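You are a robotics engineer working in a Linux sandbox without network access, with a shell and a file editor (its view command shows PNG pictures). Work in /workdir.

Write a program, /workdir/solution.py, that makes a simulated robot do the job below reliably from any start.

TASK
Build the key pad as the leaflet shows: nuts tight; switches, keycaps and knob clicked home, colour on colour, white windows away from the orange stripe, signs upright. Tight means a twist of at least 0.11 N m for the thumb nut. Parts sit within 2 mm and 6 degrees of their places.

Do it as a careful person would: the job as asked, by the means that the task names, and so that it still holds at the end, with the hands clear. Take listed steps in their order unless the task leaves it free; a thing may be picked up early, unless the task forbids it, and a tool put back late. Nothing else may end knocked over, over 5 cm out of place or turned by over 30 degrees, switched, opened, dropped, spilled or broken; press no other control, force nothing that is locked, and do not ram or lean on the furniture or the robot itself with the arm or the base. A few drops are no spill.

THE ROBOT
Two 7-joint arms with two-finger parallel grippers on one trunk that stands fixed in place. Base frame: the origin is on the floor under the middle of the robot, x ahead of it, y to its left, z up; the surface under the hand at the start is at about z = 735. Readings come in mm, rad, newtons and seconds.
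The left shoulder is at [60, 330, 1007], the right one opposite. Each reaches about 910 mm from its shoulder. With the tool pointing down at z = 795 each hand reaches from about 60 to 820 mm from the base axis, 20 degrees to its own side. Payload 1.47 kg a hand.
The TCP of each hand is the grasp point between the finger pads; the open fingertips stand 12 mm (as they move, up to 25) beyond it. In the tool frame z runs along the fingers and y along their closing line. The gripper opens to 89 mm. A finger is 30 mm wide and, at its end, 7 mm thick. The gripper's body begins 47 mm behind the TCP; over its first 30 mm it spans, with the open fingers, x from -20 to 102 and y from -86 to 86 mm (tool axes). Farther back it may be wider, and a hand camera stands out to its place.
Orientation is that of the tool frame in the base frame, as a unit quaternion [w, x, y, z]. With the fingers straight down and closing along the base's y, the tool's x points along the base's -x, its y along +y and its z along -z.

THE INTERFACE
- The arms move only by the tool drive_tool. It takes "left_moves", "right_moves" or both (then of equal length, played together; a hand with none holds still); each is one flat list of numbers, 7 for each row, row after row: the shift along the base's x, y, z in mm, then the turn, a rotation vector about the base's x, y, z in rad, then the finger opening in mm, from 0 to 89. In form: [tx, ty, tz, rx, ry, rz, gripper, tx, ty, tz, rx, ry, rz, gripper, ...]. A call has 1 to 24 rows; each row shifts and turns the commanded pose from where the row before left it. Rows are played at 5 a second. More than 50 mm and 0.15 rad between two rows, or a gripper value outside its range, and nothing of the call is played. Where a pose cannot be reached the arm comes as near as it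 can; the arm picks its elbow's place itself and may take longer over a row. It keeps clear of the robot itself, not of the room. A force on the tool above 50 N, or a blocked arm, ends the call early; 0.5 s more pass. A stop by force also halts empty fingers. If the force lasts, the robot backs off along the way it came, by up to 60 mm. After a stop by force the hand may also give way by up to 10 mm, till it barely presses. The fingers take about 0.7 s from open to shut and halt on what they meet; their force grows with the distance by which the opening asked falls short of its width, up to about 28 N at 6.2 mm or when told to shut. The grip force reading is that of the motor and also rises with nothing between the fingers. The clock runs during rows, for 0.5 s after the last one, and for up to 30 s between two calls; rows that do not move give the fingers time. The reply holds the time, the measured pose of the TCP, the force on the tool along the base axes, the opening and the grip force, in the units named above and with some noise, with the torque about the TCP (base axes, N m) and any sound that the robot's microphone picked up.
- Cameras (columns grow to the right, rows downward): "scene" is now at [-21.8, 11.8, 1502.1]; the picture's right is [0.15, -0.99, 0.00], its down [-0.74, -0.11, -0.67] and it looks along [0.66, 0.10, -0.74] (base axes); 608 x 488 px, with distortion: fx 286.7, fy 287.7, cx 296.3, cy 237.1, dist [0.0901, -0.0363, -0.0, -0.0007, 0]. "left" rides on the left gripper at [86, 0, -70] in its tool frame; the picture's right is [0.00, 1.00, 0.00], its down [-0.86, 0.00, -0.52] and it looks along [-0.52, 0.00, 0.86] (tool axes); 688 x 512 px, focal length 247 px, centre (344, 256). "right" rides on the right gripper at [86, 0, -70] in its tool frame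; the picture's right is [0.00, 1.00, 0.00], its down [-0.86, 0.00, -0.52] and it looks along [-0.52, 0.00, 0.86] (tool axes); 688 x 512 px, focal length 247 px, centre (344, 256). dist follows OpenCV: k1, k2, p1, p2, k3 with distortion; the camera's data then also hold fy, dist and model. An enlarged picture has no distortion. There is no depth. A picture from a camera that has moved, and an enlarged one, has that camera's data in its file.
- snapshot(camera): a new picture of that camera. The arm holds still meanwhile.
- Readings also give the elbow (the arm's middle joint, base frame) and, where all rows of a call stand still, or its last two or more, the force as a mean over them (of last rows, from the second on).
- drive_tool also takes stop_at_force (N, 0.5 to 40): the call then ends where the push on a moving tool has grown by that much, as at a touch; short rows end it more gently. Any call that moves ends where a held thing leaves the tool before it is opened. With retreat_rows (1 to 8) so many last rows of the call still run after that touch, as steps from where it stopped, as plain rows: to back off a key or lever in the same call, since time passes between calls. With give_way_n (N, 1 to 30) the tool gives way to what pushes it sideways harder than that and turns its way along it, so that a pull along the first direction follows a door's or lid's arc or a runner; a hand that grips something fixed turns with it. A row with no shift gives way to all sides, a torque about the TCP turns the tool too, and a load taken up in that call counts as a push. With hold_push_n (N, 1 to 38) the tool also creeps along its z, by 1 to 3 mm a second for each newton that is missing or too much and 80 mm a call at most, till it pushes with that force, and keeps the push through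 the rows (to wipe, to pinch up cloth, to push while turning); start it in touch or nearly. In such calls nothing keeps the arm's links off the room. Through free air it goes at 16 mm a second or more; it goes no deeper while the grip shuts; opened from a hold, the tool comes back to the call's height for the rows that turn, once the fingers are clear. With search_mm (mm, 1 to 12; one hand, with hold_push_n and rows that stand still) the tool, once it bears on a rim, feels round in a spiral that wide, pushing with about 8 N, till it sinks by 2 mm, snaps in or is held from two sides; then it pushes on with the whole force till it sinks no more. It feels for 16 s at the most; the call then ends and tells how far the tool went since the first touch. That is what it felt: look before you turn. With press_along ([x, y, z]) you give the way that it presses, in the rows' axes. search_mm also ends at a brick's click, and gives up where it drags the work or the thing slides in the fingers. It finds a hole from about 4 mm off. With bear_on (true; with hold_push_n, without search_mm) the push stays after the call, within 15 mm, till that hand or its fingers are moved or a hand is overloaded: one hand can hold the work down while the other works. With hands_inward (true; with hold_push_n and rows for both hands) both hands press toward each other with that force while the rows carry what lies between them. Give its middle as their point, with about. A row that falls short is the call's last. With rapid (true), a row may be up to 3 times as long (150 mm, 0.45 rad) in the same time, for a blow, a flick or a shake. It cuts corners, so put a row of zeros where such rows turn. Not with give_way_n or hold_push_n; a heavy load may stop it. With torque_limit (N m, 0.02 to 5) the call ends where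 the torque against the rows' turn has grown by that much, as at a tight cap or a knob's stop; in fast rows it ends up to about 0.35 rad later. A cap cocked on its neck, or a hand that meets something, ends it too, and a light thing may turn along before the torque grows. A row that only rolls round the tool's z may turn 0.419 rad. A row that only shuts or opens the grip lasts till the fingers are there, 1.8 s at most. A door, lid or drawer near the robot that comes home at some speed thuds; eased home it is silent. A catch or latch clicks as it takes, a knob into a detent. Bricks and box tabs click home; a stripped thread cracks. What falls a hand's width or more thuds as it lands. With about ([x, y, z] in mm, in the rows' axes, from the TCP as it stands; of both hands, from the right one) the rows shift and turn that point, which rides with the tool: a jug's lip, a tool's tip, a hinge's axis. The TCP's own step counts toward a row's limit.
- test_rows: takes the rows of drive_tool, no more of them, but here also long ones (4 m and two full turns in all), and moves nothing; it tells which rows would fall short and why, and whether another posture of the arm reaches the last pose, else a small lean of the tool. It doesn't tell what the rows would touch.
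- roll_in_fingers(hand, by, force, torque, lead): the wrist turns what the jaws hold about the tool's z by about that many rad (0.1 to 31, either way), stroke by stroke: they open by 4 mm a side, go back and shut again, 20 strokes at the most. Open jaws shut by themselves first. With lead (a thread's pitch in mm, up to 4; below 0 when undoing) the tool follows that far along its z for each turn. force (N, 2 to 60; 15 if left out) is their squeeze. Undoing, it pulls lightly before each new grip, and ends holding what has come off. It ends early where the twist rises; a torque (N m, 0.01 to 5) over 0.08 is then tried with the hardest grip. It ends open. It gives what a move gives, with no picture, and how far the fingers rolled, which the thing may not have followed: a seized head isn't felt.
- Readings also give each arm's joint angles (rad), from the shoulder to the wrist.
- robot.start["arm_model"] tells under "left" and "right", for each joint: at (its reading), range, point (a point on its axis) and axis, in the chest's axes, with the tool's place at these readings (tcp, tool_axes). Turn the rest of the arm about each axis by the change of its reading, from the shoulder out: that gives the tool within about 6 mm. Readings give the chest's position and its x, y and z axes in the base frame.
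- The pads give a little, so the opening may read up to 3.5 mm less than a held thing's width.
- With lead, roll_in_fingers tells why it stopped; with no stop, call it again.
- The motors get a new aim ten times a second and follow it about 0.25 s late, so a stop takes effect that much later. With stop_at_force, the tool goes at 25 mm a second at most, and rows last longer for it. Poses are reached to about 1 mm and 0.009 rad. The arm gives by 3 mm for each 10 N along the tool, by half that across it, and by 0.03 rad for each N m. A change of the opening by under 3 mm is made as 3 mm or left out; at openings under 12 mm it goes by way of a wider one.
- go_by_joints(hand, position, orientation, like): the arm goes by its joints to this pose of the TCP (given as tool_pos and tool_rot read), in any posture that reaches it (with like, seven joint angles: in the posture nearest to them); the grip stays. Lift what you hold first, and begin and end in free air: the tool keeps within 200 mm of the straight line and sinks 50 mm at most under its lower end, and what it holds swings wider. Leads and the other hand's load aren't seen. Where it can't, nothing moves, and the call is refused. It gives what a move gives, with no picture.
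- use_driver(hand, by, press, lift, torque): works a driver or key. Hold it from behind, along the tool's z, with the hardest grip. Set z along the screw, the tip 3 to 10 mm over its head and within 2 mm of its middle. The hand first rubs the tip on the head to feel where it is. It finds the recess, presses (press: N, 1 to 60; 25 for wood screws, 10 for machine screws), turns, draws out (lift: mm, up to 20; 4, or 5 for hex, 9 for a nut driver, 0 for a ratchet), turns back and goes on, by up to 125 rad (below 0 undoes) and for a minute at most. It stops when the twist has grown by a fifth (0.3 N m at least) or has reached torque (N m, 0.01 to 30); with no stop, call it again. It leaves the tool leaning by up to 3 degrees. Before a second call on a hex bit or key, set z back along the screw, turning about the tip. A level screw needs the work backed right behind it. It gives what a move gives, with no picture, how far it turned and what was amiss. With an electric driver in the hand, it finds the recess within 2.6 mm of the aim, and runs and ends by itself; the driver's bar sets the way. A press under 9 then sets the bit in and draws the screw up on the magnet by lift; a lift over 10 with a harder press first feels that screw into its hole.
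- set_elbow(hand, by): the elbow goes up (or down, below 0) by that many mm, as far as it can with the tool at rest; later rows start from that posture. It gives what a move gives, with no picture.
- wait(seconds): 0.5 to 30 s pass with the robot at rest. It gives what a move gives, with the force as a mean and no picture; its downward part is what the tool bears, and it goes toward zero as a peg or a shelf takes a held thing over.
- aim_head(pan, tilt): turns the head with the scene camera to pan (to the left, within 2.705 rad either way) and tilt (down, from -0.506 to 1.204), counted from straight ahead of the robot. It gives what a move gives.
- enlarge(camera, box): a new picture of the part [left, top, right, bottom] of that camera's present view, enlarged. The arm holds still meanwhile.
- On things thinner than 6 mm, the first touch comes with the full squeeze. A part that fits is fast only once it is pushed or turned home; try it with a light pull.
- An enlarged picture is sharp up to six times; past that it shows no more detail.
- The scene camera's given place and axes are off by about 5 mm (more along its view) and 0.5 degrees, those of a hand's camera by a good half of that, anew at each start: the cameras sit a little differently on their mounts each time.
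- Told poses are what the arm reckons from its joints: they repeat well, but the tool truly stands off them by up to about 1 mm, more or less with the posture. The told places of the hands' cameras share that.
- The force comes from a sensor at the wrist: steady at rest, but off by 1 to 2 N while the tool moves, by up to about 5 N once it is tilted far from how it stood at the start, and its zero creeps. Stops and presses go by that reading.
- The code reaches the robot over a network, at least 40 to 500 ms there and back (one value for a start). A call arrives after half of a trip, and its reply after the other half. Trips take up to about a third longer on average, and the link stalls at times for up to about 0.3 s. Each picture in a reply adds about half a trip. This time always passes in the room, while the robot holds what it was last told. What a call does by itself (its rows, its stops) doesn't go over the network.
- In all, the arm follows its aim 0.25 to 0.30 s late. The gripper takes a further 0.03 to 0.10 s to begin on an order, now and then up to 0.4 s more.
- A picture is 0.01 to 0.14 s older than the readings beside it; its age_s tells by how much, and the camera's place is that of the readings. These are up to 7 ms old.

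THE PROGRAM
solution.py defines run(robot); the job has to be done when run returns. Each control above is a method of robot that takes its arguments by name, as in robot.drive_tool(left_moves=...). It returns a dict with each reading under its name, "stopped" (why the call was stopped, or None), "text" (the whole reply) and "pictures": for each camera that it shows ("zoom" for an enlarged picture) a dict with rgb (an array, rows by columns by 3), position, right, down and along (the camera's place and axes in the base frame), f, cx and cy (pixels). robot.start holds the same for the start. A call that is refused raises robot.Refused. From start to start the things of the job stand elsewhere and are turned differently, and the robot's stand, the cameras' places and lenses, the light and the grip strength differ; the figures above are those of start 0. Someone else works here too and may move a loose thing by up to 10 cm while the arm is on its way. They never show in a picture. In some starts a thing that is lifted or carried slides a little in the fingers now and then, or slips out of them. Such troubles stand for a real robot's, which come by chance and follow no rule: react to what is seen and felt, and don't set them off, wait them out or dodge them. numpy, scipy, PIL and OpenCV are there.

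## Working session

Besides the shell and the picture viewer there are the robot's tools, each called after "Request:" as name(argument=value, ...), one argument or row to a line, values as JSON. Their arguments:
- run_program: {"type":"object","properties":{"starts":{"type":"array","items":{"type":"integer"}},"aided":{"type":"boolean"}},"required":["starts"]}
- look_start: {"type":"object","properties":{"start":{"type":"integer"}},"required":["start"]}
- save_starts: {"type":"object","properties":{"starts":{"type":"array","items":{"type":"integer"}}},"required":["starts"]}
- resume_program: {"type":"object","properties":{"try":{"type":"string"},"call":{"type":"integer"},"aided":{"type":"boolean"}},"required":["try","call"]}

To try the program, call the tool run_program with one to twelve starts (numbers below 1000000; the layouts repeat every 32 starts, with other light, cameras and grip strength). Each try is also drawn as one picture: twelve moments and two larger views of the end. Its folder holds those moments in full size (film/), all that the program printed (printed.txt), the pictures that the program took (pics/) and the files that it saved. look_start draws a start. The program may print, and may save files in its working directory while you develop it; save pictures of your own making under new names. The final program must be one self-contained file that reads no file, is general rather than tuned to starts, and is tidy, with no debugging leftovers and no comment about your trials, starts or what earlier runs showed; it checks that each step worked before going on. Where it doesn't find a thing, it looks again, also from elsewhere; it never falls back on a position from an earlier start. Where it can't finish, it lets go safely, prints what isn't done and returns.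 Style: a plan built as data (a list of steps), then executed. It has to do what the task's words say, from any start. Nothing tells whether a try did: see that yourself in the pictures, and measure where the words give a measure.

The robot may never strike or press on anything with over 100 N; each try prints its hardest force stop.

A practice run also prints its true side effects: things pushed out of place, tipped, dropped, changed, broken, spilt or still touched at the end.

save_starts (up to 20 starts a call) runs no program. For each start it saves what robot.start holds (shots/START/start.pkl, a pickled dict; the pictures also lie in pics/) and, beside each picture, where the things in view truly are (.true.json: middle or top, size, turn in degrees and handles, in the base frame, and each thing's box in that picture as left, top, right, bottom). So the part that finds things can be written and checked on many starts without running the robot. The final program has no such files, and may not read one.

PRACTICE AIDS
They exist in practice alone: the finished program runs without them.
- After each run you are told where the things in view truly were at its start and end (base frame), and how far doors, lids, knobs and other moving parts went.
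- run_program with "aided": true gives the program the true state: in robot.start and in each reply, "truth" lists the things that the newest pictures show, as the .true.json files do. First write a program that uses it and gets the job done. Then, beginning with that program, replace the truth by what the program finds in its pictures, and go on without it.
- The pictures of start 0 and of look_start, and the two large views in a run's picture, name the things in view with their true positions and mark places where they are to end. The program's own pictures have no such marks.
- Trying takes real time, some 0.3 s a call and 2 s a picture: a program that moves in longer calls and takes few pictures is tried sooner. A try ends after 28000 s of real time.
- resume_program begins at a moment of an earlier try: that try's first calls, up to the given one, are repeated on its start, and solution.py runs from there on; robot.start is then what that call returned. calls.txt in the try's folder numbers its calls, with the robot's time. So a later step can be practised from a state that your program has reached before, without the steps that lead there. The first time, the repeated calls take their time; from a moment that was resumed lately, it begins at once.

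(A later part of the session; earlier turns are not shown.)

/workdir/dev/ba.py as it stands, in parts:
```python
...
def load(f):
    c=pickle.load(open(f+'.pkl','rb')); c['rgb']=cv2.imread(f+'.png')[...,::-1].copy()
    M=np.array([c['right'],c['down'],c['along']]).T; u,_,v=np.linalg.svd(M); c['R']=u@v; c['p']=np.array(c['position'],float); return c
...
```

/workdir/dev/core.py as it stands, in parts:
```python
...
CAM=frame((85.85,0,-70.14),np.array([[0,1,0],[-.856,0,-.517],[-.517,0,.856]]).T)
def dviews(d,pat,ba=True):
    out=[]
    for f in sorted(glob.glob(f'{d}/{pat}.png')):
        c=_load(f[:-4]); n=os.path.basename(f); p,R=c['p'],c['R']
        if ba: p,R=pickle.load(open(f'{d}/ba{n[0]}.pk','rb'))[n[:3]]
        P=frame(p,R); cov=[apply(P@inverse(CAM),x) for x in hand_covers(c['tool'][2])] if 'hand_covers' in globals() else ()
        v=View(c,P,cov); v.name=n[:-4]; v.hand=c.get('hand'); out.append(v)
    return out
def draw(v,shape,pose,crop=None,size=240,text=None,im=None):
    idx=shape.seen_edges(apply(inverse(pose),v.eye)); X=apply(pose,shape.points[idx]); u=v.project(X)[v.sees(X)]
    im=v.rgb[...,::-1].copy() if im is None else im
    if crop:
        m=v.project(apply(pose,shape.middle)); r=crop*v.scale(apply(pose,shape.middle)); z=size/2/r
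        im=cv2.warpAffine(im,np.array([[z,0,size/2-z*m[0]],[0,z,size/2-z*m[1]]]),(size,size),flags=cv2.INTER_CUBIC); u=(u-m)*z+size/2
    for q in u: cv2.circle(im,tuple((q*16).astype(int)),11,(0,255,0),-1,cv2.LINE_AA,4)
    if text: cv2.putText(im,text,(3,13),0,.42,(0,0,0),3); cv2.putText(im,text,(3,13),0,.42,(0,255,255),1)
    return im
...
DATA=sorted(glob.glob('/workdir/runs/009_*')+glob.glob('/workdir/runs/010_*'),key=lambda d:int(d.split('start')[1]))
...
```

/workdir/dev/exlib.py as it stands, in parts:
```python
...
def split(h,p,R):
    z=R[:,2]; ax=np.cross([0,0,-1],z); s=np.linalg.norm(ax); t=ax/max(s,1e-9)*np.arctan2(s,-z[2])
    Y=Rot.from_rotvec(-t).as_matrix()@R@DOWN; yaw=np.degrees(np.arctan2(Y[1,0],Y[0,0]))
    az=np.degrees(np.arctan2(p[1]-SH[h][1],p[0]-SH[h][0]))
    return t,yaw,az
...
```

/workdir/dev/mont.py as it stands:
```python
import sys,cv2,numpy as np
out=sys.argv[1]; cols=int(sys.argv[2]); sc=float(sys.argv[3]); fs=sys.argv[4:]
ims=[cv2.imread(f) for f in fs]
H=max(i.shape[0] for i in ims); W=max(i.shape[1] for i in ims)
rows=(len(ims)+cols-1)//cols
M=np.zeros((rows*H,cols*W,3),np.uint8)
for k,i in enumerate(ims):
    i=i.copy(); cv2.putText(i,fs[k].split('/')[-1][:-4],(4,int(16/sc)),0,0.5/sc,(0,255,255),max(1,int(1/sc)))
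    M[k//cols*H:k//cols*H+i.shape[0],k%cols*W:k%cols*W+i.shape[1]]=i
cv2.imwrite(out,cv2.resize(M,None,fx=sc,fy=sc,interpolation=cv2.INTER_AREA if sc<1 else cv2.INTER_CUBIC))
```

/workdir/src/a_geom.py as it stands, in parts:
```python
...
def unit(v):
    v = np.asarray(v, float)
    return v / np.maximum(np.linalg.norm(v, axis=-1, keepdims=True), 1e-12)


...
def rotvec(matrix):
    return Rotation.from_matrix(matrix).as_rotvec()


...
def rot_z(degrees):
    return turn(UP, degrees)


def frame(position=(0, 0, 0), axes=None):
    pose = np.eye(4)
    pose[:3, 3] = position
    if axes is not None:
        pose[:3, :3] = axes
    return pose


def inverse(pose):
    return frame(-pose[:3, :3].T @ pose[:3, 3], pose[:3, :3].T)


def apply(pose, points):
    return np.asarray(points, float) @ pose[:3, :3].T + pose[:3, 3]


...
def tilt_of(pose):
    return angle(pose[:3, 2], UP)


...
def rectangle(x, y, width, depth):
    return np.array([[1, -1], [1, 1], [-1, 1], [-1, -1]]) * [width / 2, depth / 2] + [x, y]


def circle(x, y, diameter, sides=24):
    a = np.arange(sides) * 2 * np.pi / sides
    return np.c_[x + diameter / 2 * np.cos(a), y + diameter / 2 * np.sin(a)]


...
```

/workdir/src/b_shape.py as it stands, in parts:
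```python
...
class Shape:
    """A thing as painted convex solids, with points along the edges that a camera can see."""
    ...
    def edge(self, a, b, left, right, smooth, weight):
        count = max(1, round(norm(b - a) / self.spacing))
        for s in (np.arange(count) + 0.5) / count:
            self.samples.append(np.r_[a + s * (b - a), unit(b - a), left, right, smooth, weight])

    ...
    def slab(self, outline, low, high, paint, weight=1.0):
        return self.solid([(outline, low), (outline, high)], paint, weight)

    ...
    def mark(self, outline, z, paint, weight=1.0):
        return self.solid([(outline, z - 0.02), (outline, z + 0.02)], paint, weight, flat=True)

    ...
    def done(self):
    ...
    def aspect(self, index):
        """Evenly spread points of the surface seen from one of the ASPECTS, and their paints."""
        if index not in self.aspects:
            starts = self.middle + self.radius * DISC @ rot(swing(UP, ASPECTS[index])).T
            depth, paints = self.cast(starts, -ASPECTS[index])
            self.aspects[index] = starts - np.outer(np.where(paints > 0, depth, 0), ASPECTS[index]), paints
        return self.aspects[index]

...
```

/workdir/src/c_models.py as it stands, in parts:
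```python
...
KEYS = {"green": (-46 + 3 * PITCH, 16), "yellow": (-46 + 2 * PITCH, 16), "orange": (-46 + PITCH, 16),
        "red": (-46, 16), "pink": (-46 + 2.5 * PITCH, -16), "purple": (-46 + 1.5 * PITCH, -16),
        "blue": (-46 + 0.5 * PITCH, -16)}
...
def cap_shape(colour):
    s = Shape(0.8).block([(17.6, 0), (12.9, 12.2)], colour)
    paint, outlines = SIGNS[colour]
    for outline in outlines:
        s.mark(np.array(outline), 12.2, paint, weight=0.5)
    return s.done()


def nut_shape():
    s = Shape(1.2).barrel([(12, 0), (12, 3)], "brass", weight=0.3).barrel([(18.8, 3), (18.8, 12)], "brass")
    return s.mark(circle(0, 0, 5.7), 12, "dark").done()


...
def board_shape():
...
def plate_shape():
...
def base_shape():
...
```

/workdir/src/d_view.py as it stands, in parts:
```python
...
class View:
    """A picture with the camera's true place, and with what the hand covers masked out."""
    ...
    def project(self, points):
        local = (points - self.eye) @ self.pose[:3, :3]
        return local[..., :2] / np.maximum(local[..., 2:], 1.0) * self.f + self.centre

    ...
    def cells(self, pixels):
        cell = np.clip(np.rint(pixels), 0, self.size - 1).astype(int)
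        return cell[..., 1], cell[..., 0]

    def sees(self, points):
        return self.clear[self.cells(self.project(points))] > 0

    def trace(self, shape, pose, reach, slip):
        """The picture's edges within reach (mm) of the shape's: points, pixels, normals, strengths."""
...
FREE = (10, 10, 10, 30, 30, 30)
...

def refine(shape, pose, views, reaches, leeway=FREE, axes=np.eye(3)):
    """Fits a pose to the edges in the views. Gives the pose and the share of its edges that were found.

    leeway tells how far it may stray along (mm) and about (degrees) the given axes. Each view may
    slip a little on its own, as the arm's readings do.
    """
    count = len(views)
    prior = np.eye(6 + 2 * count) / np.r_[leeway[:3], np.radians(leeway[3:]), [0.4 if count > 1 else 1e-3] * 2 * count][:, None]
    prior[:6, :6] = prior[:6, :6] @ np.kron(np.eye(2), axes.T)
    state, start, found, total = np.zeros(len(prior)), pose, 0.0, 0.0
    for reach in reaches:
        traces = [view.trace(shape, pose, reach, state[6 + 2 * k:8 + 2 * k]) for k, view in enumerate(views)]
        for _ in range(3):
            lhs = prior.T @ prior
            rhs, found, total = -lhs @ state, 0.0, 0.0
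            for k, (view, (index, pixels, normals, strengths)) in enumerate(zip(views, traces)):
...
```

View /tmp/a.png

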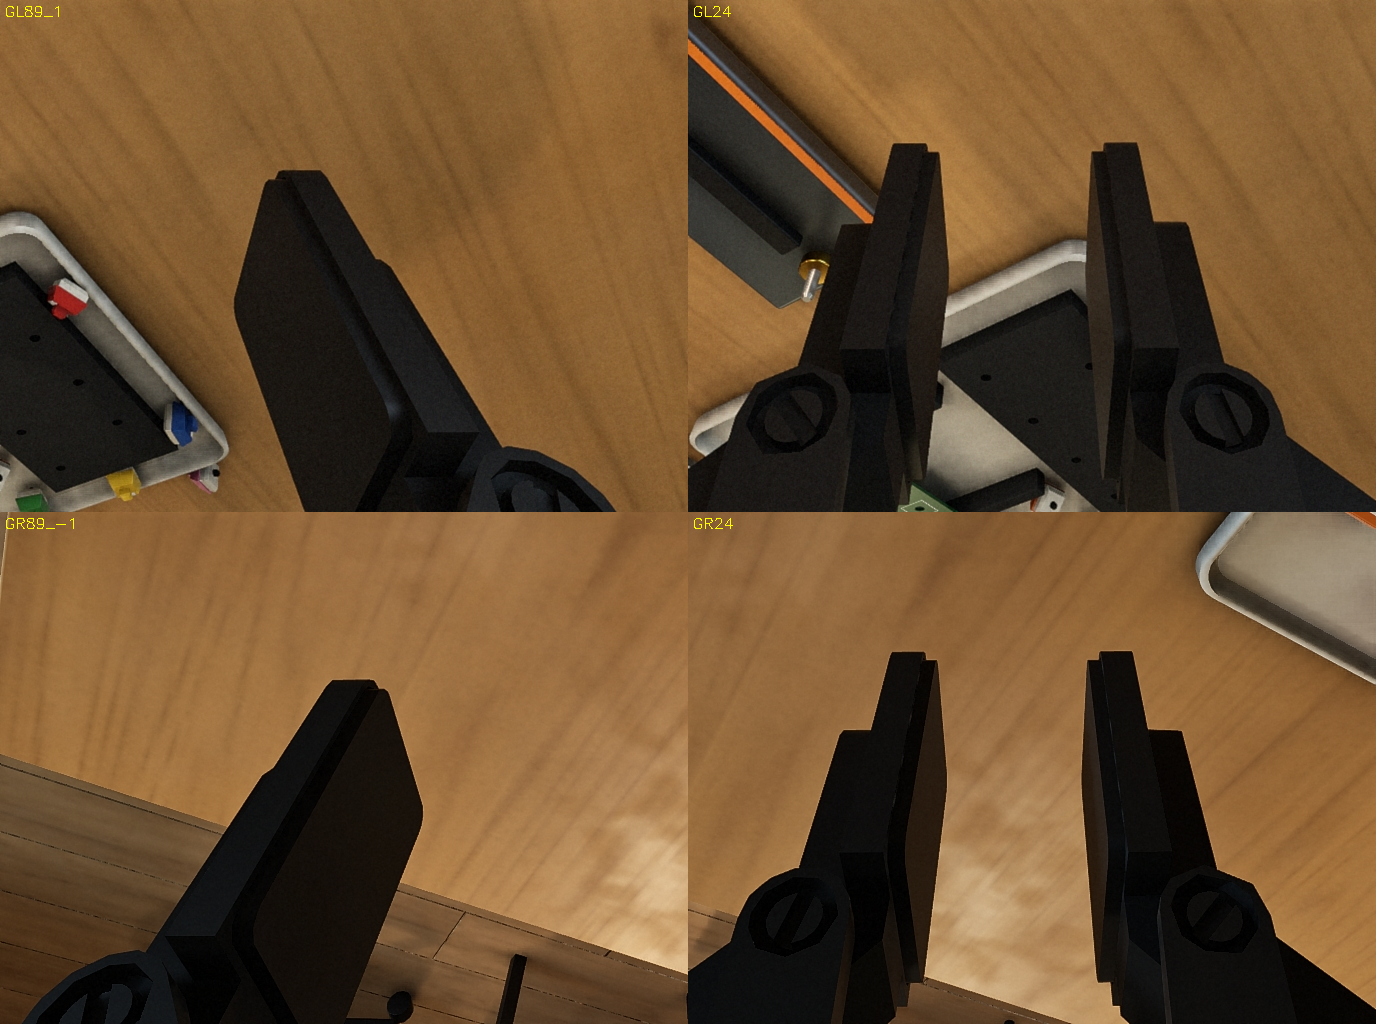

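```bash
cd /workdir; cat > dev/fingerfit.py <<'E'
exec(open('/workdir/dev/core.py').read())
from scipy.optimize import least_squares
cams=[]
for d in DATA:
    for n in 'LR':
        cs=[_load(f'{d}/G{n}{k}') for k in('89_-1','89_1','24')]; cams.append((d,n,cs))
def lines(w,tip,xa,ya,zc,yc,xd):
    s=Shape(1.0); X=np.array([1.,0,0]); E=unit([1,0,-1])
    for g in(-1,1):
        s.edge(np.array([xa,g*(w/2+ya),tip-2]),np.array([xa,g*(w/2+ya),tip-13]),E,E,0,1)
        s.edge(np.array([xa,g*(w/2+2.8),tip]),np.array([xa,g*(w/2+6),tip]),E,E,0,1)
        s.edge(np.array([11,g*(w/2+yc),tip-zc]),np.array([-10,g*(w/2+yc),tip-zc]),E,E,0,1)
        s.edge(np.array([-xd,g*(w/2+yc),tip-5]),np.array([-xd,g*(w/2+yc),tip-28]),E,E,0,1)
    s.slab(rectangle(0,0,1,1),200,201,'dark',0); return s.done()
g=np.array([16,6.9,1.2,0.,14.8,25.2]); C=np.zeros((len(cams),8))
def model(g,c,k,cs):
    w=(88.7 if k<2 else cs[2]['tool'][2]+c[7]); return w,(12.2 if k<2 else g[5])
def campose(c): return frame(CAM[:3,3]+c[:3],rot(c[3:6]/1000)@CAM[:3,:3])
print([cs[0]['tool'][2] for _,_,cs in cams],[cs[2]['tool'][2] for _,_,cs in cams])
for it,reach in enumerate((4,2.5,1.5,1,.6,.5)):
    M=[]
    for (d,n,cs),c in zip(cams,C):
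        for k in range(3):
            v=View(cs[k],campose(c)); v.tone=cv2.GaussianBlur(np.minimum(cs[k]['rgb'].astype(np.float32),255),(0,0),.9)
            w,tip=model(g,c,k,cs); sh=lines(w,tip,*g[:5]); tr=v.trace(sh,np.eye(4),reach,np.zeros(2))
            J=[(lines(w,tip,*(g[:5]+e*1e-3)).points-sh.points)/1e-3 for e in np.eye(5)]+[(lines(w,tip+1e-3,*g[:5]).points-sh.points)/1e-3*(k==2),(lines(w+1e-3,tip,*g[:5]).points-sh.points)/1e-3*(k==2)]
            M.append((v,sh.points[tr[0]],np.array(J)[:,tr[0]],tr))
    def f(x):
        dg=x[:6]; dC=x[6:].reshape(-1,8); r=[]
        for i in range(len(cams)):
            P=campose(C[i]+dC[i])
            for k in range(3):
                v,pts,J,tr=M[3*i+k]; v.pose=P; v.eye=P[:3,3]
                e=np.sum((v.project(pts+np.tensordot(np.r_[dg,dC[i,7]],J,1))-tr[1])*tr[2],1)/6.5; sc=reach/5
                r.append(np.sign(e)*np.sqrt(np.log1p((e/sc)**2))*sc*tr[3]/.15)
        return np.r_[np.concatenate(r),((C+dC)/[3,3,3,3,3,3,.1,.15]).ravel(),dg*(30 if it<2 else .1)]
    x=least_squares(f,np.zeros(6+C.size),method='trf',max_nfev=8).x; g=g+x[:6]; C=C+x[6:].reshape(-1,8); print(g,np.sqrt(np.mean(f(x)**2))*.15)
for (d,n,cs),c in zip(cams,C):
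    m=np.load(f'{d}/mount{n}.npy'); print(d[-7:],n,c,'| BA',CAM[:3,:3]@m[:3],CAM[:3,:3]@m[3:])
print(C.mean(0),C.std(0)); pickle.dump((g,{(d,n):c for (d,n,_),c in zip(cams,C)}),open('/tmp/fing.pk','wb'))
E
python3 dev/fingerfit.py
```

```text
[88.9, 88.9, 88.8, 88.8, 88.7, 88.7, 88.8, 88.8, 88.8, 88.8, 88.8, 88.8, 88.8, 88.8, 88.8, 88.8, 88.8, 88.8] [24.0, 23.5, 24.0, 23.7, 24.0, 24.0, 23.5, 23.5, 23.5, 24.0, 23.5, 24.1, 23.5, 24.1, 23.5, 24.0, 23.9, 23.9]
[15.6   7.2   0.13  0.02 14.41 24.81] 0.9237559824895284
[15.63  7.15 -0.41  0.01 14.44 24.78] 0.17101085468402014
[15.14  6.95 -1.2   0.05 15.4  24.99] 0.23370210737489286
[15.1   6.96 -1.21  0.05 15.45 24.99] 0.03785776096291769
[15.1   6.96 -1.22  0.05 15.45 25.  ] 0.0312836292945308
[15.1   6.96 -1.22  0.05 15.45 25.  ] 0.030084333624972585
_start1 L [-0.28  2.32  3.86 -3.84  1.59  0.7  -0.   -0.16] | BA [0.64 2.04 0.68] [-2.64  3.44 -1.29]
_start1 R [ 0.21 -1.57  1.77  0.87  2.45  5.58  0.    0.21] | BA [ 0.82 -1.27  0.88] [2.29 3.2  3.58]
_start2 L [-0.63  0.65  2.02 -1.32  0.65 -0.69  0.   -0.15] | BA [ 0.25  0.74 -0.22] [-1.14 -0.27  2.32]
_start2 R [-0.81  0.15  4.48 -4.95  1.06 -1.91  0.    0.01] | BA [ 0.96 -0.11 -0.04] [-6.63  2.   -2.62]
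_start4 L [ 2.53 -1.39  1.13 -0.15  2.5  -1.57 -0.   -0.15] | BA [ 2.24 -1.95  1.13] [-0.41  5.61 -4.01]
_start4 R [-1.65 -1.45  2.94  2.71  0.66 -0.34 -0.   -0.12] | BA [-0.1  -1.21 -0.36] [1.6  0.61 2.85]
_start5 L [-0.43 -0.38  1.6  -1.9   0.41  2.9   0.    0.1 ] | BA [ 0.52 -0.65 -1.16] [-1.28  0.78  1.06]
_start5 R [ 2.61 -0.35  2.55  1.31  0.78  3.17  0.    0.3 ] | BA [ 3.62 -0.12  0.71] [ 1.89 -0.94  1.99]
_start6 L [ 1.31  2.3  -3.62  1.14 -1.81 -5.01 -0.    0.25] | BA [ 1.13  2.11 -2.88] [ 0.9  -2.59 -3.77]
_start6 R [ 0.31 -0.26  2.97  1.83  1.5  -2.46 -0.   -0.11] | BA [ 1.58 -0.38  0.38] [-0.3  -0.08 -1.61]
start10 L [-0.28  1.15  2.29 -1.7  -3.31  3.01 -0.    0.11] | BA [0.82 1.06 0.25] [ 0.09 -5.81  1.49]
start10 R [-0.51  2.63  0.43 -1.35 -1.    2.76  0.   -0.22] | BA [ 0.25  2.43 -0.23] [-2.11 -1.56  1.12]
start13 L [-0.68 -0.58 -0.65 -3.44  0.89  0.21 -0.    0.12] | BA [-0.49 -0.91 -0.64] [-3.68 -1.78  0.05]
start13 R [ 0.58  2.9   2.28 -3.16 -0.41  0.56  0.   -0.21] | BA [1.26 2.67 1.04] [-4.46 -0.05 -1.24]
start14 L [-3.51  0.45  5.87 -0.62 -2.92  0.67 -0.    0.18] | BA [-1.42  0.52  1.04] [-0.13 -3.73  0.99]
start14 R [-1.24  1.49  0.26  1.41  0.96  0.   -0.   -0.13] | BA [-0.36  1.35 -0.84] [ 0.   -1.73  0.63]
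start15 L [-1.81 -2.6   6.64  3.14  1.57 -2.72 -0.   -0.09] | BA [ 0.51 -2.54  2.14] [ 4.57 -2.15 -1.45]
start15 R [ 4.28  1.54 -2.7  -2.82 -0.88  2.23  0.   -0.04] | BA [3.95 1.32 0.03] [-3.44 -2.09 -0.63]
[-0.    0.39  1.9  -0.71  0.26  0.39  0.   -0.01] [1.76 1.56 2.53 2.32 1.62 2.53 0.   0.16]
```

```bash
cd /workdir
cat > /tmp/t.py <<'E'
exec(open('/workdir/dev/core.py').read())
g,C=pickle.load(open('/tmp/fing.pk','rb')); d=DATA[0]; c=C[(d,'L')]
P=frame(CAM[:3,3]+c[:3]+[.3,0,-1.75],rot(c[3:6]/1000)@CAM[:3,:3])
a=View(_load(d+'/GL89_1'),P); b=View(_load(d+'/GL24'),P); f=View(_load(d+'/GL89'),P)
def two(u,v,w=23.85):
    ra,rb=a.ray(np.array(u)),b.ray(np.array(v)); oa=a.eye-[0,44.35,12.2]; ob=b.eye-[0,w/2,25.0]
    A=sum(np.eye(3)-np.outer(r,r) for r in(ra,rb)); X=np.linalg.solve(A,sum((np.eye(3)-np.outer(r,r))@o for r,o in((ra,oa),(rb,ob)))); return X
print('tip outer',two((323,171),(449,143)),'rib end',two((388,263),(500,223)),'plate top',two((478,433),(490,348)),'screw',two((540,500),(536,412)))
def at(v,u,x): r=v.ray(np.array(u)); return v.eye+r*(x-v.eye[0])/r[0]
for u in((560,410),(590,445),(680,495),(480,425),(490,457),(344,460),(600,490)): print(u,at(f,u,15),at(f,u,38))
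E
python3 /tmp/t.py; rm -f /tmp/a.png; python3 dev/mont.py /tmp/a.png 2 1 runs/009_start1/GL89.png runs/007_start0/F20.png
```

```text
tip outer [15.51  6.94 -2.12] rib end [  7.39  13.98 -11.17] plate top [ 15.43   6.84 -39.14] screw [ 11.14  11.61 -43.55]
(560, 410) [ 15.    61.39 -32.2 ] [ 38.    42.22 -43.83]
(590, 445) [ 15.    62.59 -40.34] [ 38.    43.03 -49.33]
(680, 495) [ 15.    73.95 -49.47] [ 38.    50.7  -55.49]
(480, 425) [ 15.    37.84 -35.81] [ 38.    26.31 -46.27]
(490, 457) [ 15.    36.93 -42.66] [ 38.    25.7  -50.89]
(344, 460) [ 15.     2.48 -43.09] [ 38.     2.43 -51.18]
(600, 490) [ 15.    57.65 -48.6 ] [ 38.    39.69 -54.91]
```

View /tmp/a.png

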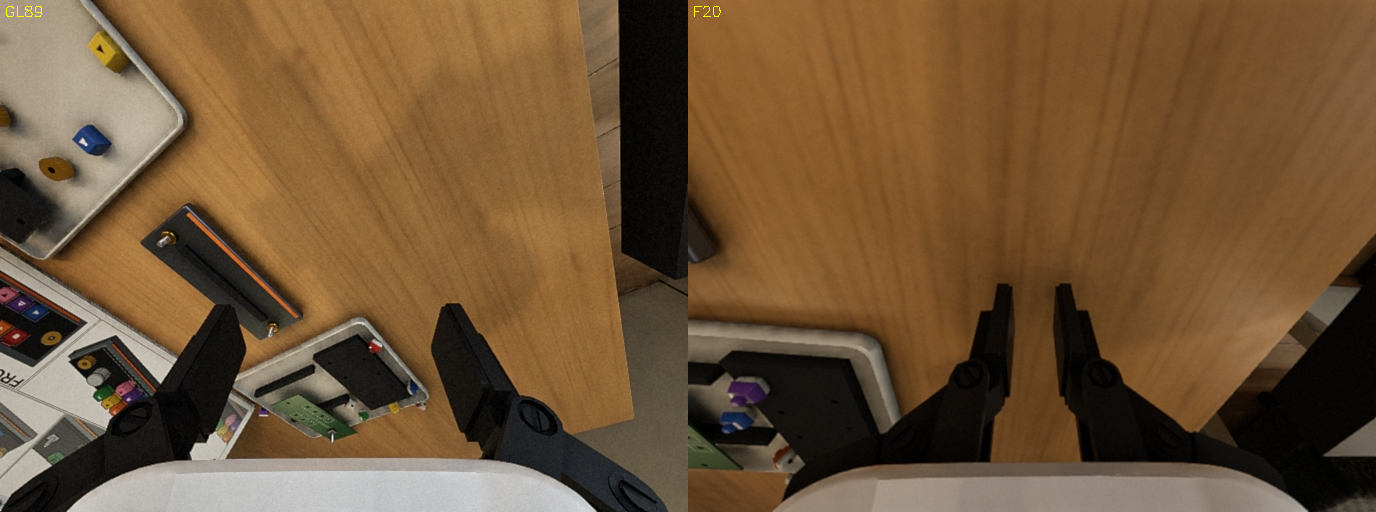

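```bash
cd /workdir; python3 - <<'E'
s=open('src/c_models.py').read()
s+='''# ---------------------------------------------------------------- the hand, in the tool's frame

CAMERA = frame((85.85, 0, -70.14), np.array([[0, 1, 0], [-0.856, 0, -0.517], [-0.517, 0, 0.856]]).T)
OPEN = 89.0
FINGER_HALF = 15.5


def tip(width):
    """How far the fingertips stand beyond the TCP at an opening."""
    return float(np.interp(width, [0, 20, 40, 60, 75, 89], [24.4, 25.2, 23.9, 21.1, 17.3, 12.2]))


def hand_boxes(width):
    """Boxes (low corner, high corner): plate, rib, knuckle and link of a finger, then the body."""
    y, z = width / 2, tip(width)
    return np.array([[(-FINGER_HALF, y, z - 39), (FINGER_HALF, y + 7, z)], [(-9, y + 7, z - 45), (9, y + 14, z - 11)],
                     [(-15, y, z - 56), (15, y + 20, z - 36)], [(-15, y + 5, -56), (15, y + 42, z - 50)],
                     [(-38, 0, -170), (38, 75, -50)], [(38, 0, -95), (102, 30, -47)], [(-60, 0, -300), (60, 60, -170)]])


def hand_covers(width):
    """The corners of those boxes that stand in the hand camera's picture."""
    grown = hand_boxes(width)[:5] + np.array([[-1.0], [1.0]])
    grown[4, 0, 2] = -62
    return [np.array(list(product(*box.T))) * [1, side, 1] for box in grown for side in (-1, 1)]


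def finger_outline():
    """The lines along which the camera sees the wide open fingers stand out."""
    s, facing = Shape(1.0), unit([1, 0, -1])
    for side in (-1, 1):
        for a, b in [((15.4, 51.3, 8.4), (15.4, 51.3, -2.6)), ((15.4, 47.2, 10.45), (15.4, 50.3, 10.45)),
                     ((11, 44.4, 11.67), (-10, 44.4, 11.67)), ((-15.15, 44.4, 5.5), (-15.15, 44.4, -17.5))]:
            s.edge(np.array(a) * [1, side, 1], np.array(b) * [1, side, 1], facing, facing, False, 1.0)
    return s.mark(rectangle(0, 0, 30, 89), 0, "any", 0).done()


'''
open('src/c_models.py','w').write(s)
s=open('dev/core.py').read()
a=s.index('def dviews'); b=s.index('def draw')
s=s[:a]+'''_cal={}
def cal(d,n):
    if (d,n) not in _cal:
        V=[View(_load(f'{d}/G{n}89_{k}'),CAMERA) for k in(-1,1)]
        T,sc=refine(finger_outline(),np.eye(4),V,(4,2.5,1.5,1,.6,.5),(3,3,3,.15,.15,.15),slip=1e-3); _cal[d,n]=inverse(T)@CAMERA,sc
    return _cal[d,n][0]
def dviews(d,pat):
    out=[]
    for f in sorted(glob.glob(f'{d}/{pat}.png')):
        c=_load(f[:-4]); n=os.path.basename(f); tool=frame(c['p'],c['R'])@inverse(CAMERA)
        v=View(c,tool@cal(d,n[0]),[apply(tool,x) for x in hand_covers(c['tool'][2])]); v.name=n[:-4]; v.hand=c.get('hand'); out.append(v)
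    return out
'''+s[b:]
open('dev/core.py','w').write(s)
s=open('src/d_view.py').read()
s=s.replace("leeway=FREE, axes=np.eye(3)):","leeway=FREE, axes=np.eye(3), slip=0.4):").replace("[0.4 if count > 1 else 1e-3] * 2 * count","[slip if count > 1 else 1e-3] * 2 * count")
open('src/d_view.py','w').write(s)
E
cat > /tmp/t.py <<'E'
exec(open('/workdir/dev/core.py').read())
g,C=pickle.load(open('/tmp/fing.pk','rb'))
print(np.array([np.r_[cal(d,n)[:3,3]-CAMERA[:3,3]-C[d,n][:3]-[.3,0,-1.75],rotvec(cal(d,n)[:3,:3]@CAMERA[:3,:3].T)*1000-C[d,n][3:6],_cal[d,n][1]] for d in DATA for n in 'LR']).T)
S={c+' keycap':cap_shape(c) for c in KEYS}; S.update({'thumb nut':nut_shape(),'key pad base':base_shape(),'circuit board':board_shape(),'switch plate':plate_shape()})
rows=[]; ims=[]; E={}
for di,d in enumerate(DATA):
    V=dviews(d,'L0[0-3]t?')+dviews(d,'R0[0-3]t?')+dviews(d,'R0[23]cap*'); t0=time.time()
    for t in json.load(open(d+'/truth.json')):
        if t['name'] not in S or t['tilt']>1: continue
        s=S[t['name']]; T=frame([*t['centre'][:2],t['foot_top_z'][0]],rot_z(t['yaw'])); W=[v for v in V if v.sees(apply(T,s.middle))]
        T2,sc=refine(s,T,W,(2,1.2,.8,.6))
        E.setdefault(t['name'].split()[-1],[]).append(np.r_[T2[:3,3]-T[:3,3],tilt_of(T2),sc])
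        for v in W:
            if 'cap' in v.name and (t['name'].split()[0] not in v.name): continue
            i=ASPECT_TREE.query(unit(apply(inverse(T2),v.eye)-s.middle))[1]; P,pa=s.aspect(i); X=apply(T2,P); ok=v.sees(X)
            col=cv2.blur(v.rgb,(3,3))[v.cells(v.project(X))]
            for p,c in zip(pa[ok],col[ok]):
                if p>1: rows.append((di,v.hand=='left',p,*c))
for k,e in E.items(): print(k,len(e),np.mean(e,0),np.std(e,0))
np.save('/tmp/cols.npy',np.array(rows,float))
v=dviews(DATA[0],'L04a')[0]; im=v.rgb[...,::-1].copy(); im[v.clear==0]//=3; im[v.clear==0,2]+=90;  cv2.imwrite('/tmp/a.png',im)
E
rm -f /tmp/a.png; python3 /tmp/t.py
```

```text
[[ 0.07  0.11  0.03  0.06  0.13  0.03  0.01  0.03 -0.13  0.07 -0.2  -0.05  0.02 -0.03 -0.16  0.04  0.08 -0.06]
 [ 0.21 -0.58  0.16  0.55  0.14 -0.16 -0.12 -0.41  0.37  0.08 -0.17 -0.16  0.26  0.18 -0.01 -0.13  0.01  0.02]
 [ 0.14  0.22  0.07  0.09  0.2   0.07  0.05  0.11 -0.13  0.15 -0.28 -0.07  0.11 -0.01 -0.2   0.11  0.17 -0.04]
 [ 1.55 -2.3   0.77  2.98  0.54 -1.13 -0.07 -1.81  0.99 -0.08 -0.06 -0.33  1.62  1.32 -0.05 -0.78 -0.74  0.68]
 [-1.32 -2.09 -0.54 -0.93 -2.15 -0.57 -0.33 -0.66  1.63 -1.21  2.9   0.77 -0.61  0.31  2.62 -0.81 -1.3   0.78]
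 [ 0.85 -3.65  0.93  2.94  0.94 -0.67 -1.09 -2.37  2.65  0.87 -1.51 -1.2   1.11  0.72 -0.1  -0.61  0.62 -0.34]
 [ 0.99  0.99  1.    0.99  0.97  1.    0.99  0.96  0.99  0.99  0.93  0.98  0.96  1.    0.98  0.98  0.98  1.  ]]
base 9 [-0.11 -0.11 -1.22  1.52  0.71] [0.45 0.27 0.81 0.83 0.02]
plate 9 [ 0.13 -0.13 -1.87  0.35  0.72] [0.51 0.48 0.66 0.15 0.14]
nut 18 [-0.39  0.14 -0.55  0.74  0.78] [0.58 0.47 1.07 0.64 0.08]
keycap 45 [-0.21  0.15  0.49  1.44  0.73] [0.49 0.59 1.25 0.84 0.07]
board 7 [ 0.21 -0.3  -1.53  1.47  0.74] [0.62 0.4  0.67 1.09 0.08]
```

View /tmp/a.png

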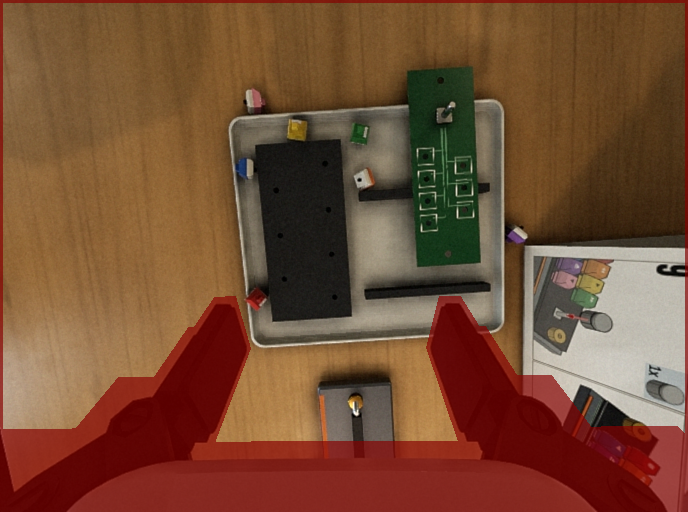

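```bash
cd /workdir; python3 - <<'E'
s=open('src/c_models.py').read()
s=s.replace('''    return s.mark(rectangle(0, 0, 30, 89), 0, "any", 0).done()
''','''    s.mark(rectangle(0, 0, 30, 89), 0, "any", 0).done().middle = CAMERA[:3, 3]
    return s
''')
open('src/c_models.py','w').write(s)
E
cat > /tmp/t.py <<'E'
exec(open('/workdir/dev/core.py').read())
R=np.load('/tmp/cols.npy'); W={}; extra=[]
for di,d in enumerate(DATA):
    T={t['name']:t for t in json.load(open(d+'/truth.json'))}; b=T['key pad base']; B=frame([*b['centre'][:2],735],rot_z(b['yaw']))
    for h,n in((1,'L'),(0,'R')):
        P=apply(B,np.c_[np.random.uniform(-380,380,3000),np.random.uniform(-300,-200,3000),np.zeros(3000)]); Q=apply(B,np.c_[np.random.uniform(165,315,300),np.random.uniform(-100,20,300),np.full(300,4)]); c=[]
        for v in dviews(d,n+'0[0-3]a'):
            im=cv2.blur(v.rgb,(2,2)); c.append(im[v.cells(v.project(P[v.sees(P)]))]); extra+=[(di,h,PAINTS.index('light')+100,*x) for x in im[v.cells(v.project(Q[v.sees(Q)]))]]
        c=np.vstack(c).astype(float); W[di,h]=np.median(c,0); extra+=[(di,h,2,*x) for x in c[::10]]; 
        tr=np.median([e[3:] for e in extra if e[:3]==(di,h,103)],0); print(d[-7:],n,W[di,h],np.log(W[di,h][[0,2]]/W[di,h][1]),'tray',tr,np.log(tr[[0,2]]/tr[1]))
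R=np.vstack([R,extra]); ims=[]
for mode in(0,1):
    im=np.full((700,700,3),255,np.uint8); r=R[np.random.permutation(len(R))]
    c=r[:,3:].copy()
    if mode: 
        w=np.array([W[int(a),int(b)] for a,b in r[:,:2]]); c=c/(w/w[:,1:2])*[1.40,1,.52]
    s=c.max(1)+12; a=(c[:,0]-(c[:,1]+c[:,2])/2)/s; b=(c[:,1]-c[:,2])*.866/s
    col={2:(100,140,170),3:(200,200,200),103:(200,200,120),4:(0,0,0),5:(120,120,120),6:(0,110,110),7:(0,80,0),8:(0,0,255),9:(0,120,255),10:(0,220,220),11:(0,200,0),12:(255,0,0),13:(200,0,150),14:(200,150,255)}
    for x,y,p in zip(a,b,r[:,2]):
        if p not in(3,4): cv2.circle(im,(int(350+x*340),int(350-y*340)),1,col[int(p)],-1)
    for k in(.25,.5,.75): cv2.circle(im,(350,350),int(k*340),(0,0,0),1)
    for k in range(0,360,15): cv2.line(im,(350,350),(int(350+340*np.cos(np.radians(k))),int(350-340*np.sin(np.radians(k)))),(180,180,180),1)
    ims.append(im)
    hue=np.degrees(np.arctan2(b,a)); sat=np.hypot(a,b); val=c.max(1)/np.array([W[int(a),int(b)][0] for a,b in r[:,:2]])
    if mode:
      for p in col:
        k=r[:,2]==p
        if k.any(): print(PAINTS[p%100],p,k.sum(),'hue',np.percentile(hue[k],[15,50,85]).round(),'sat',np.percentile(sat[k],[15,50,85]),'val',np.percentile(val[k],[15,50,85]))
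cv2.imwrite('/tmp/a.png',np.hstack(ims))
E
rm -f /tmp/a.png; python3 /tmp/t.py
```

```text
_start1 L [154. 110.  63.] [ 0.34 -0.56] tray [169. 152. 129.] [ 0.11 -0.16]
_start1 R [153. 109.  62.] [ 0.34 -0.56] tray [161. 145. 123.] [ 0.1  -0.16]
_start2 L [149. 106.  58.] [ 0.34 -0.6 ] tray [158. 146. 126.] [ 0.08 -0.15]
_start2 R [154. 101.  53.] [ 0.42 -0.64] tray [165. 138. 110.] [ 0.18 -0.23]
_start4 L [138.  93.  49.] [ 0.39 -0.64] tray [168. 145. 115.] [ 0.15 -0.23]
_start4 R [127.  88.  44.] [ 0.37 -0.69] tray [145. 131. 106.] [ 0.1  -0.21]
_start5 L [154. 118.  73.] [ 0.27 -0.48] tray [176. 165. 143.] [ 0.06 -0.14]
_start5 R [143. 108.  64.] [ 0.28 -0.52] tray [156. 146. 125.] [ 0.07 -0.16]
_start6 L [137.  92.  47.] [ 0.4  -0.67] tray [159.5 142.  120. ] [ 0.12 -0.17]
_start6 R [139.  92.  46.] [ 0.41 -0.69] tray [155. 136. 113.] [ 0.13 -0.19]
start10 L [126.  82.  41.] [ 0.43 -0.69] tray [158. 137. 110.] [ 0.14 -0.22]
start10 R [123.  80.  41.] [ 0.43 -0.67] tray [132. 112.  91.] [ 0.16 -0.21]
start13 L [117.  84.  47.] [ 0.33 -0.58] tray [135. 119.  97.] [ 0.13 -0.2 ]
start13 R [142. 103.  60.] [ 0.32 -0.54] tray [147. 132. 111.] [ 0.11 -0.17]
start14 L [164. 113.  67.] [ 0.37 -0.52] tray [192. 162. 129.] [ 0.17 -0.23]
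start14 R [156. 110.  64.] [ 0.35 -0.54] tray [171. 154. 128.] [ 0.1  -0.18]
start15 L [129.  93.  52.] [ 0.33 -0.58] tray [142. 129. 106.] [ 0.1 -0.2]
start15 R [115.  78.  40.] [ 0.39 -0.67] tray [127. 111.  89.] [ 0.13 -0.22]
table 2 11778 hue [32. 33. 34.] sat [0.47 0.5  0.52] val [0.88 0.97 1.09]
light 3 1527 hue [11. 44. 76.] sat [0.08 0.19 0.34] val [0.89 1.3  1.51]
light 103 15209 hue [39. 43. 46.] sat [0.17 0.24 0.3 ] val [0.82 1.06 1.21]
dark 4 8670 hue [29. 37. 49.] sat [0.12 0.2  0.56] val [0.15 0.28 0.47]
steel 5 55 hue [37. 42. 58.] sat [0.18 0.25 0.35] val [0.45 0.61 0.88]
brass 6 22320 hue [34. 36. 37.] sat [0.51 0.67 0.7 ] val [0.54 0.65 0.88]
board 7 1896 hue [108. 120. 125.] sat [0.37 0.46 0.49] val [0.32 0.37 0.46]
red 8 6449 hue [ 3.  5. 13.] sat [0.48 0.67 0.75] val [0.46 0.82 0.98]
orange 9 5684 hue [19. 22. 24.] sat [0.52 0.65 0.69] val [0.47 1.01 1.24]
yellow 10 7215 hue [42. 45. 47.] sat [0.54 0.66 0.7 ] val [0.71 1.1  1.29]
green 11 5743 hue [ 82. 104. 113.] sat [0.31 0.44 0.51] val [0.27 0.56 0.69]
blue 12 8275 hue [-144. -141. -135.] sat [0.18 0.43 0.55] val [0.38 0.61 0.76]
purple 13 2 hue [-55. -49. -42.] sat [0.29 0.31 0.33] val [0.5  0.55 0.6 ]
pink 14 19 hue [-5.  2.  7.] sat [0.33 0.37 0.4 ] val [0.2  0.99 1.3 ]
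```

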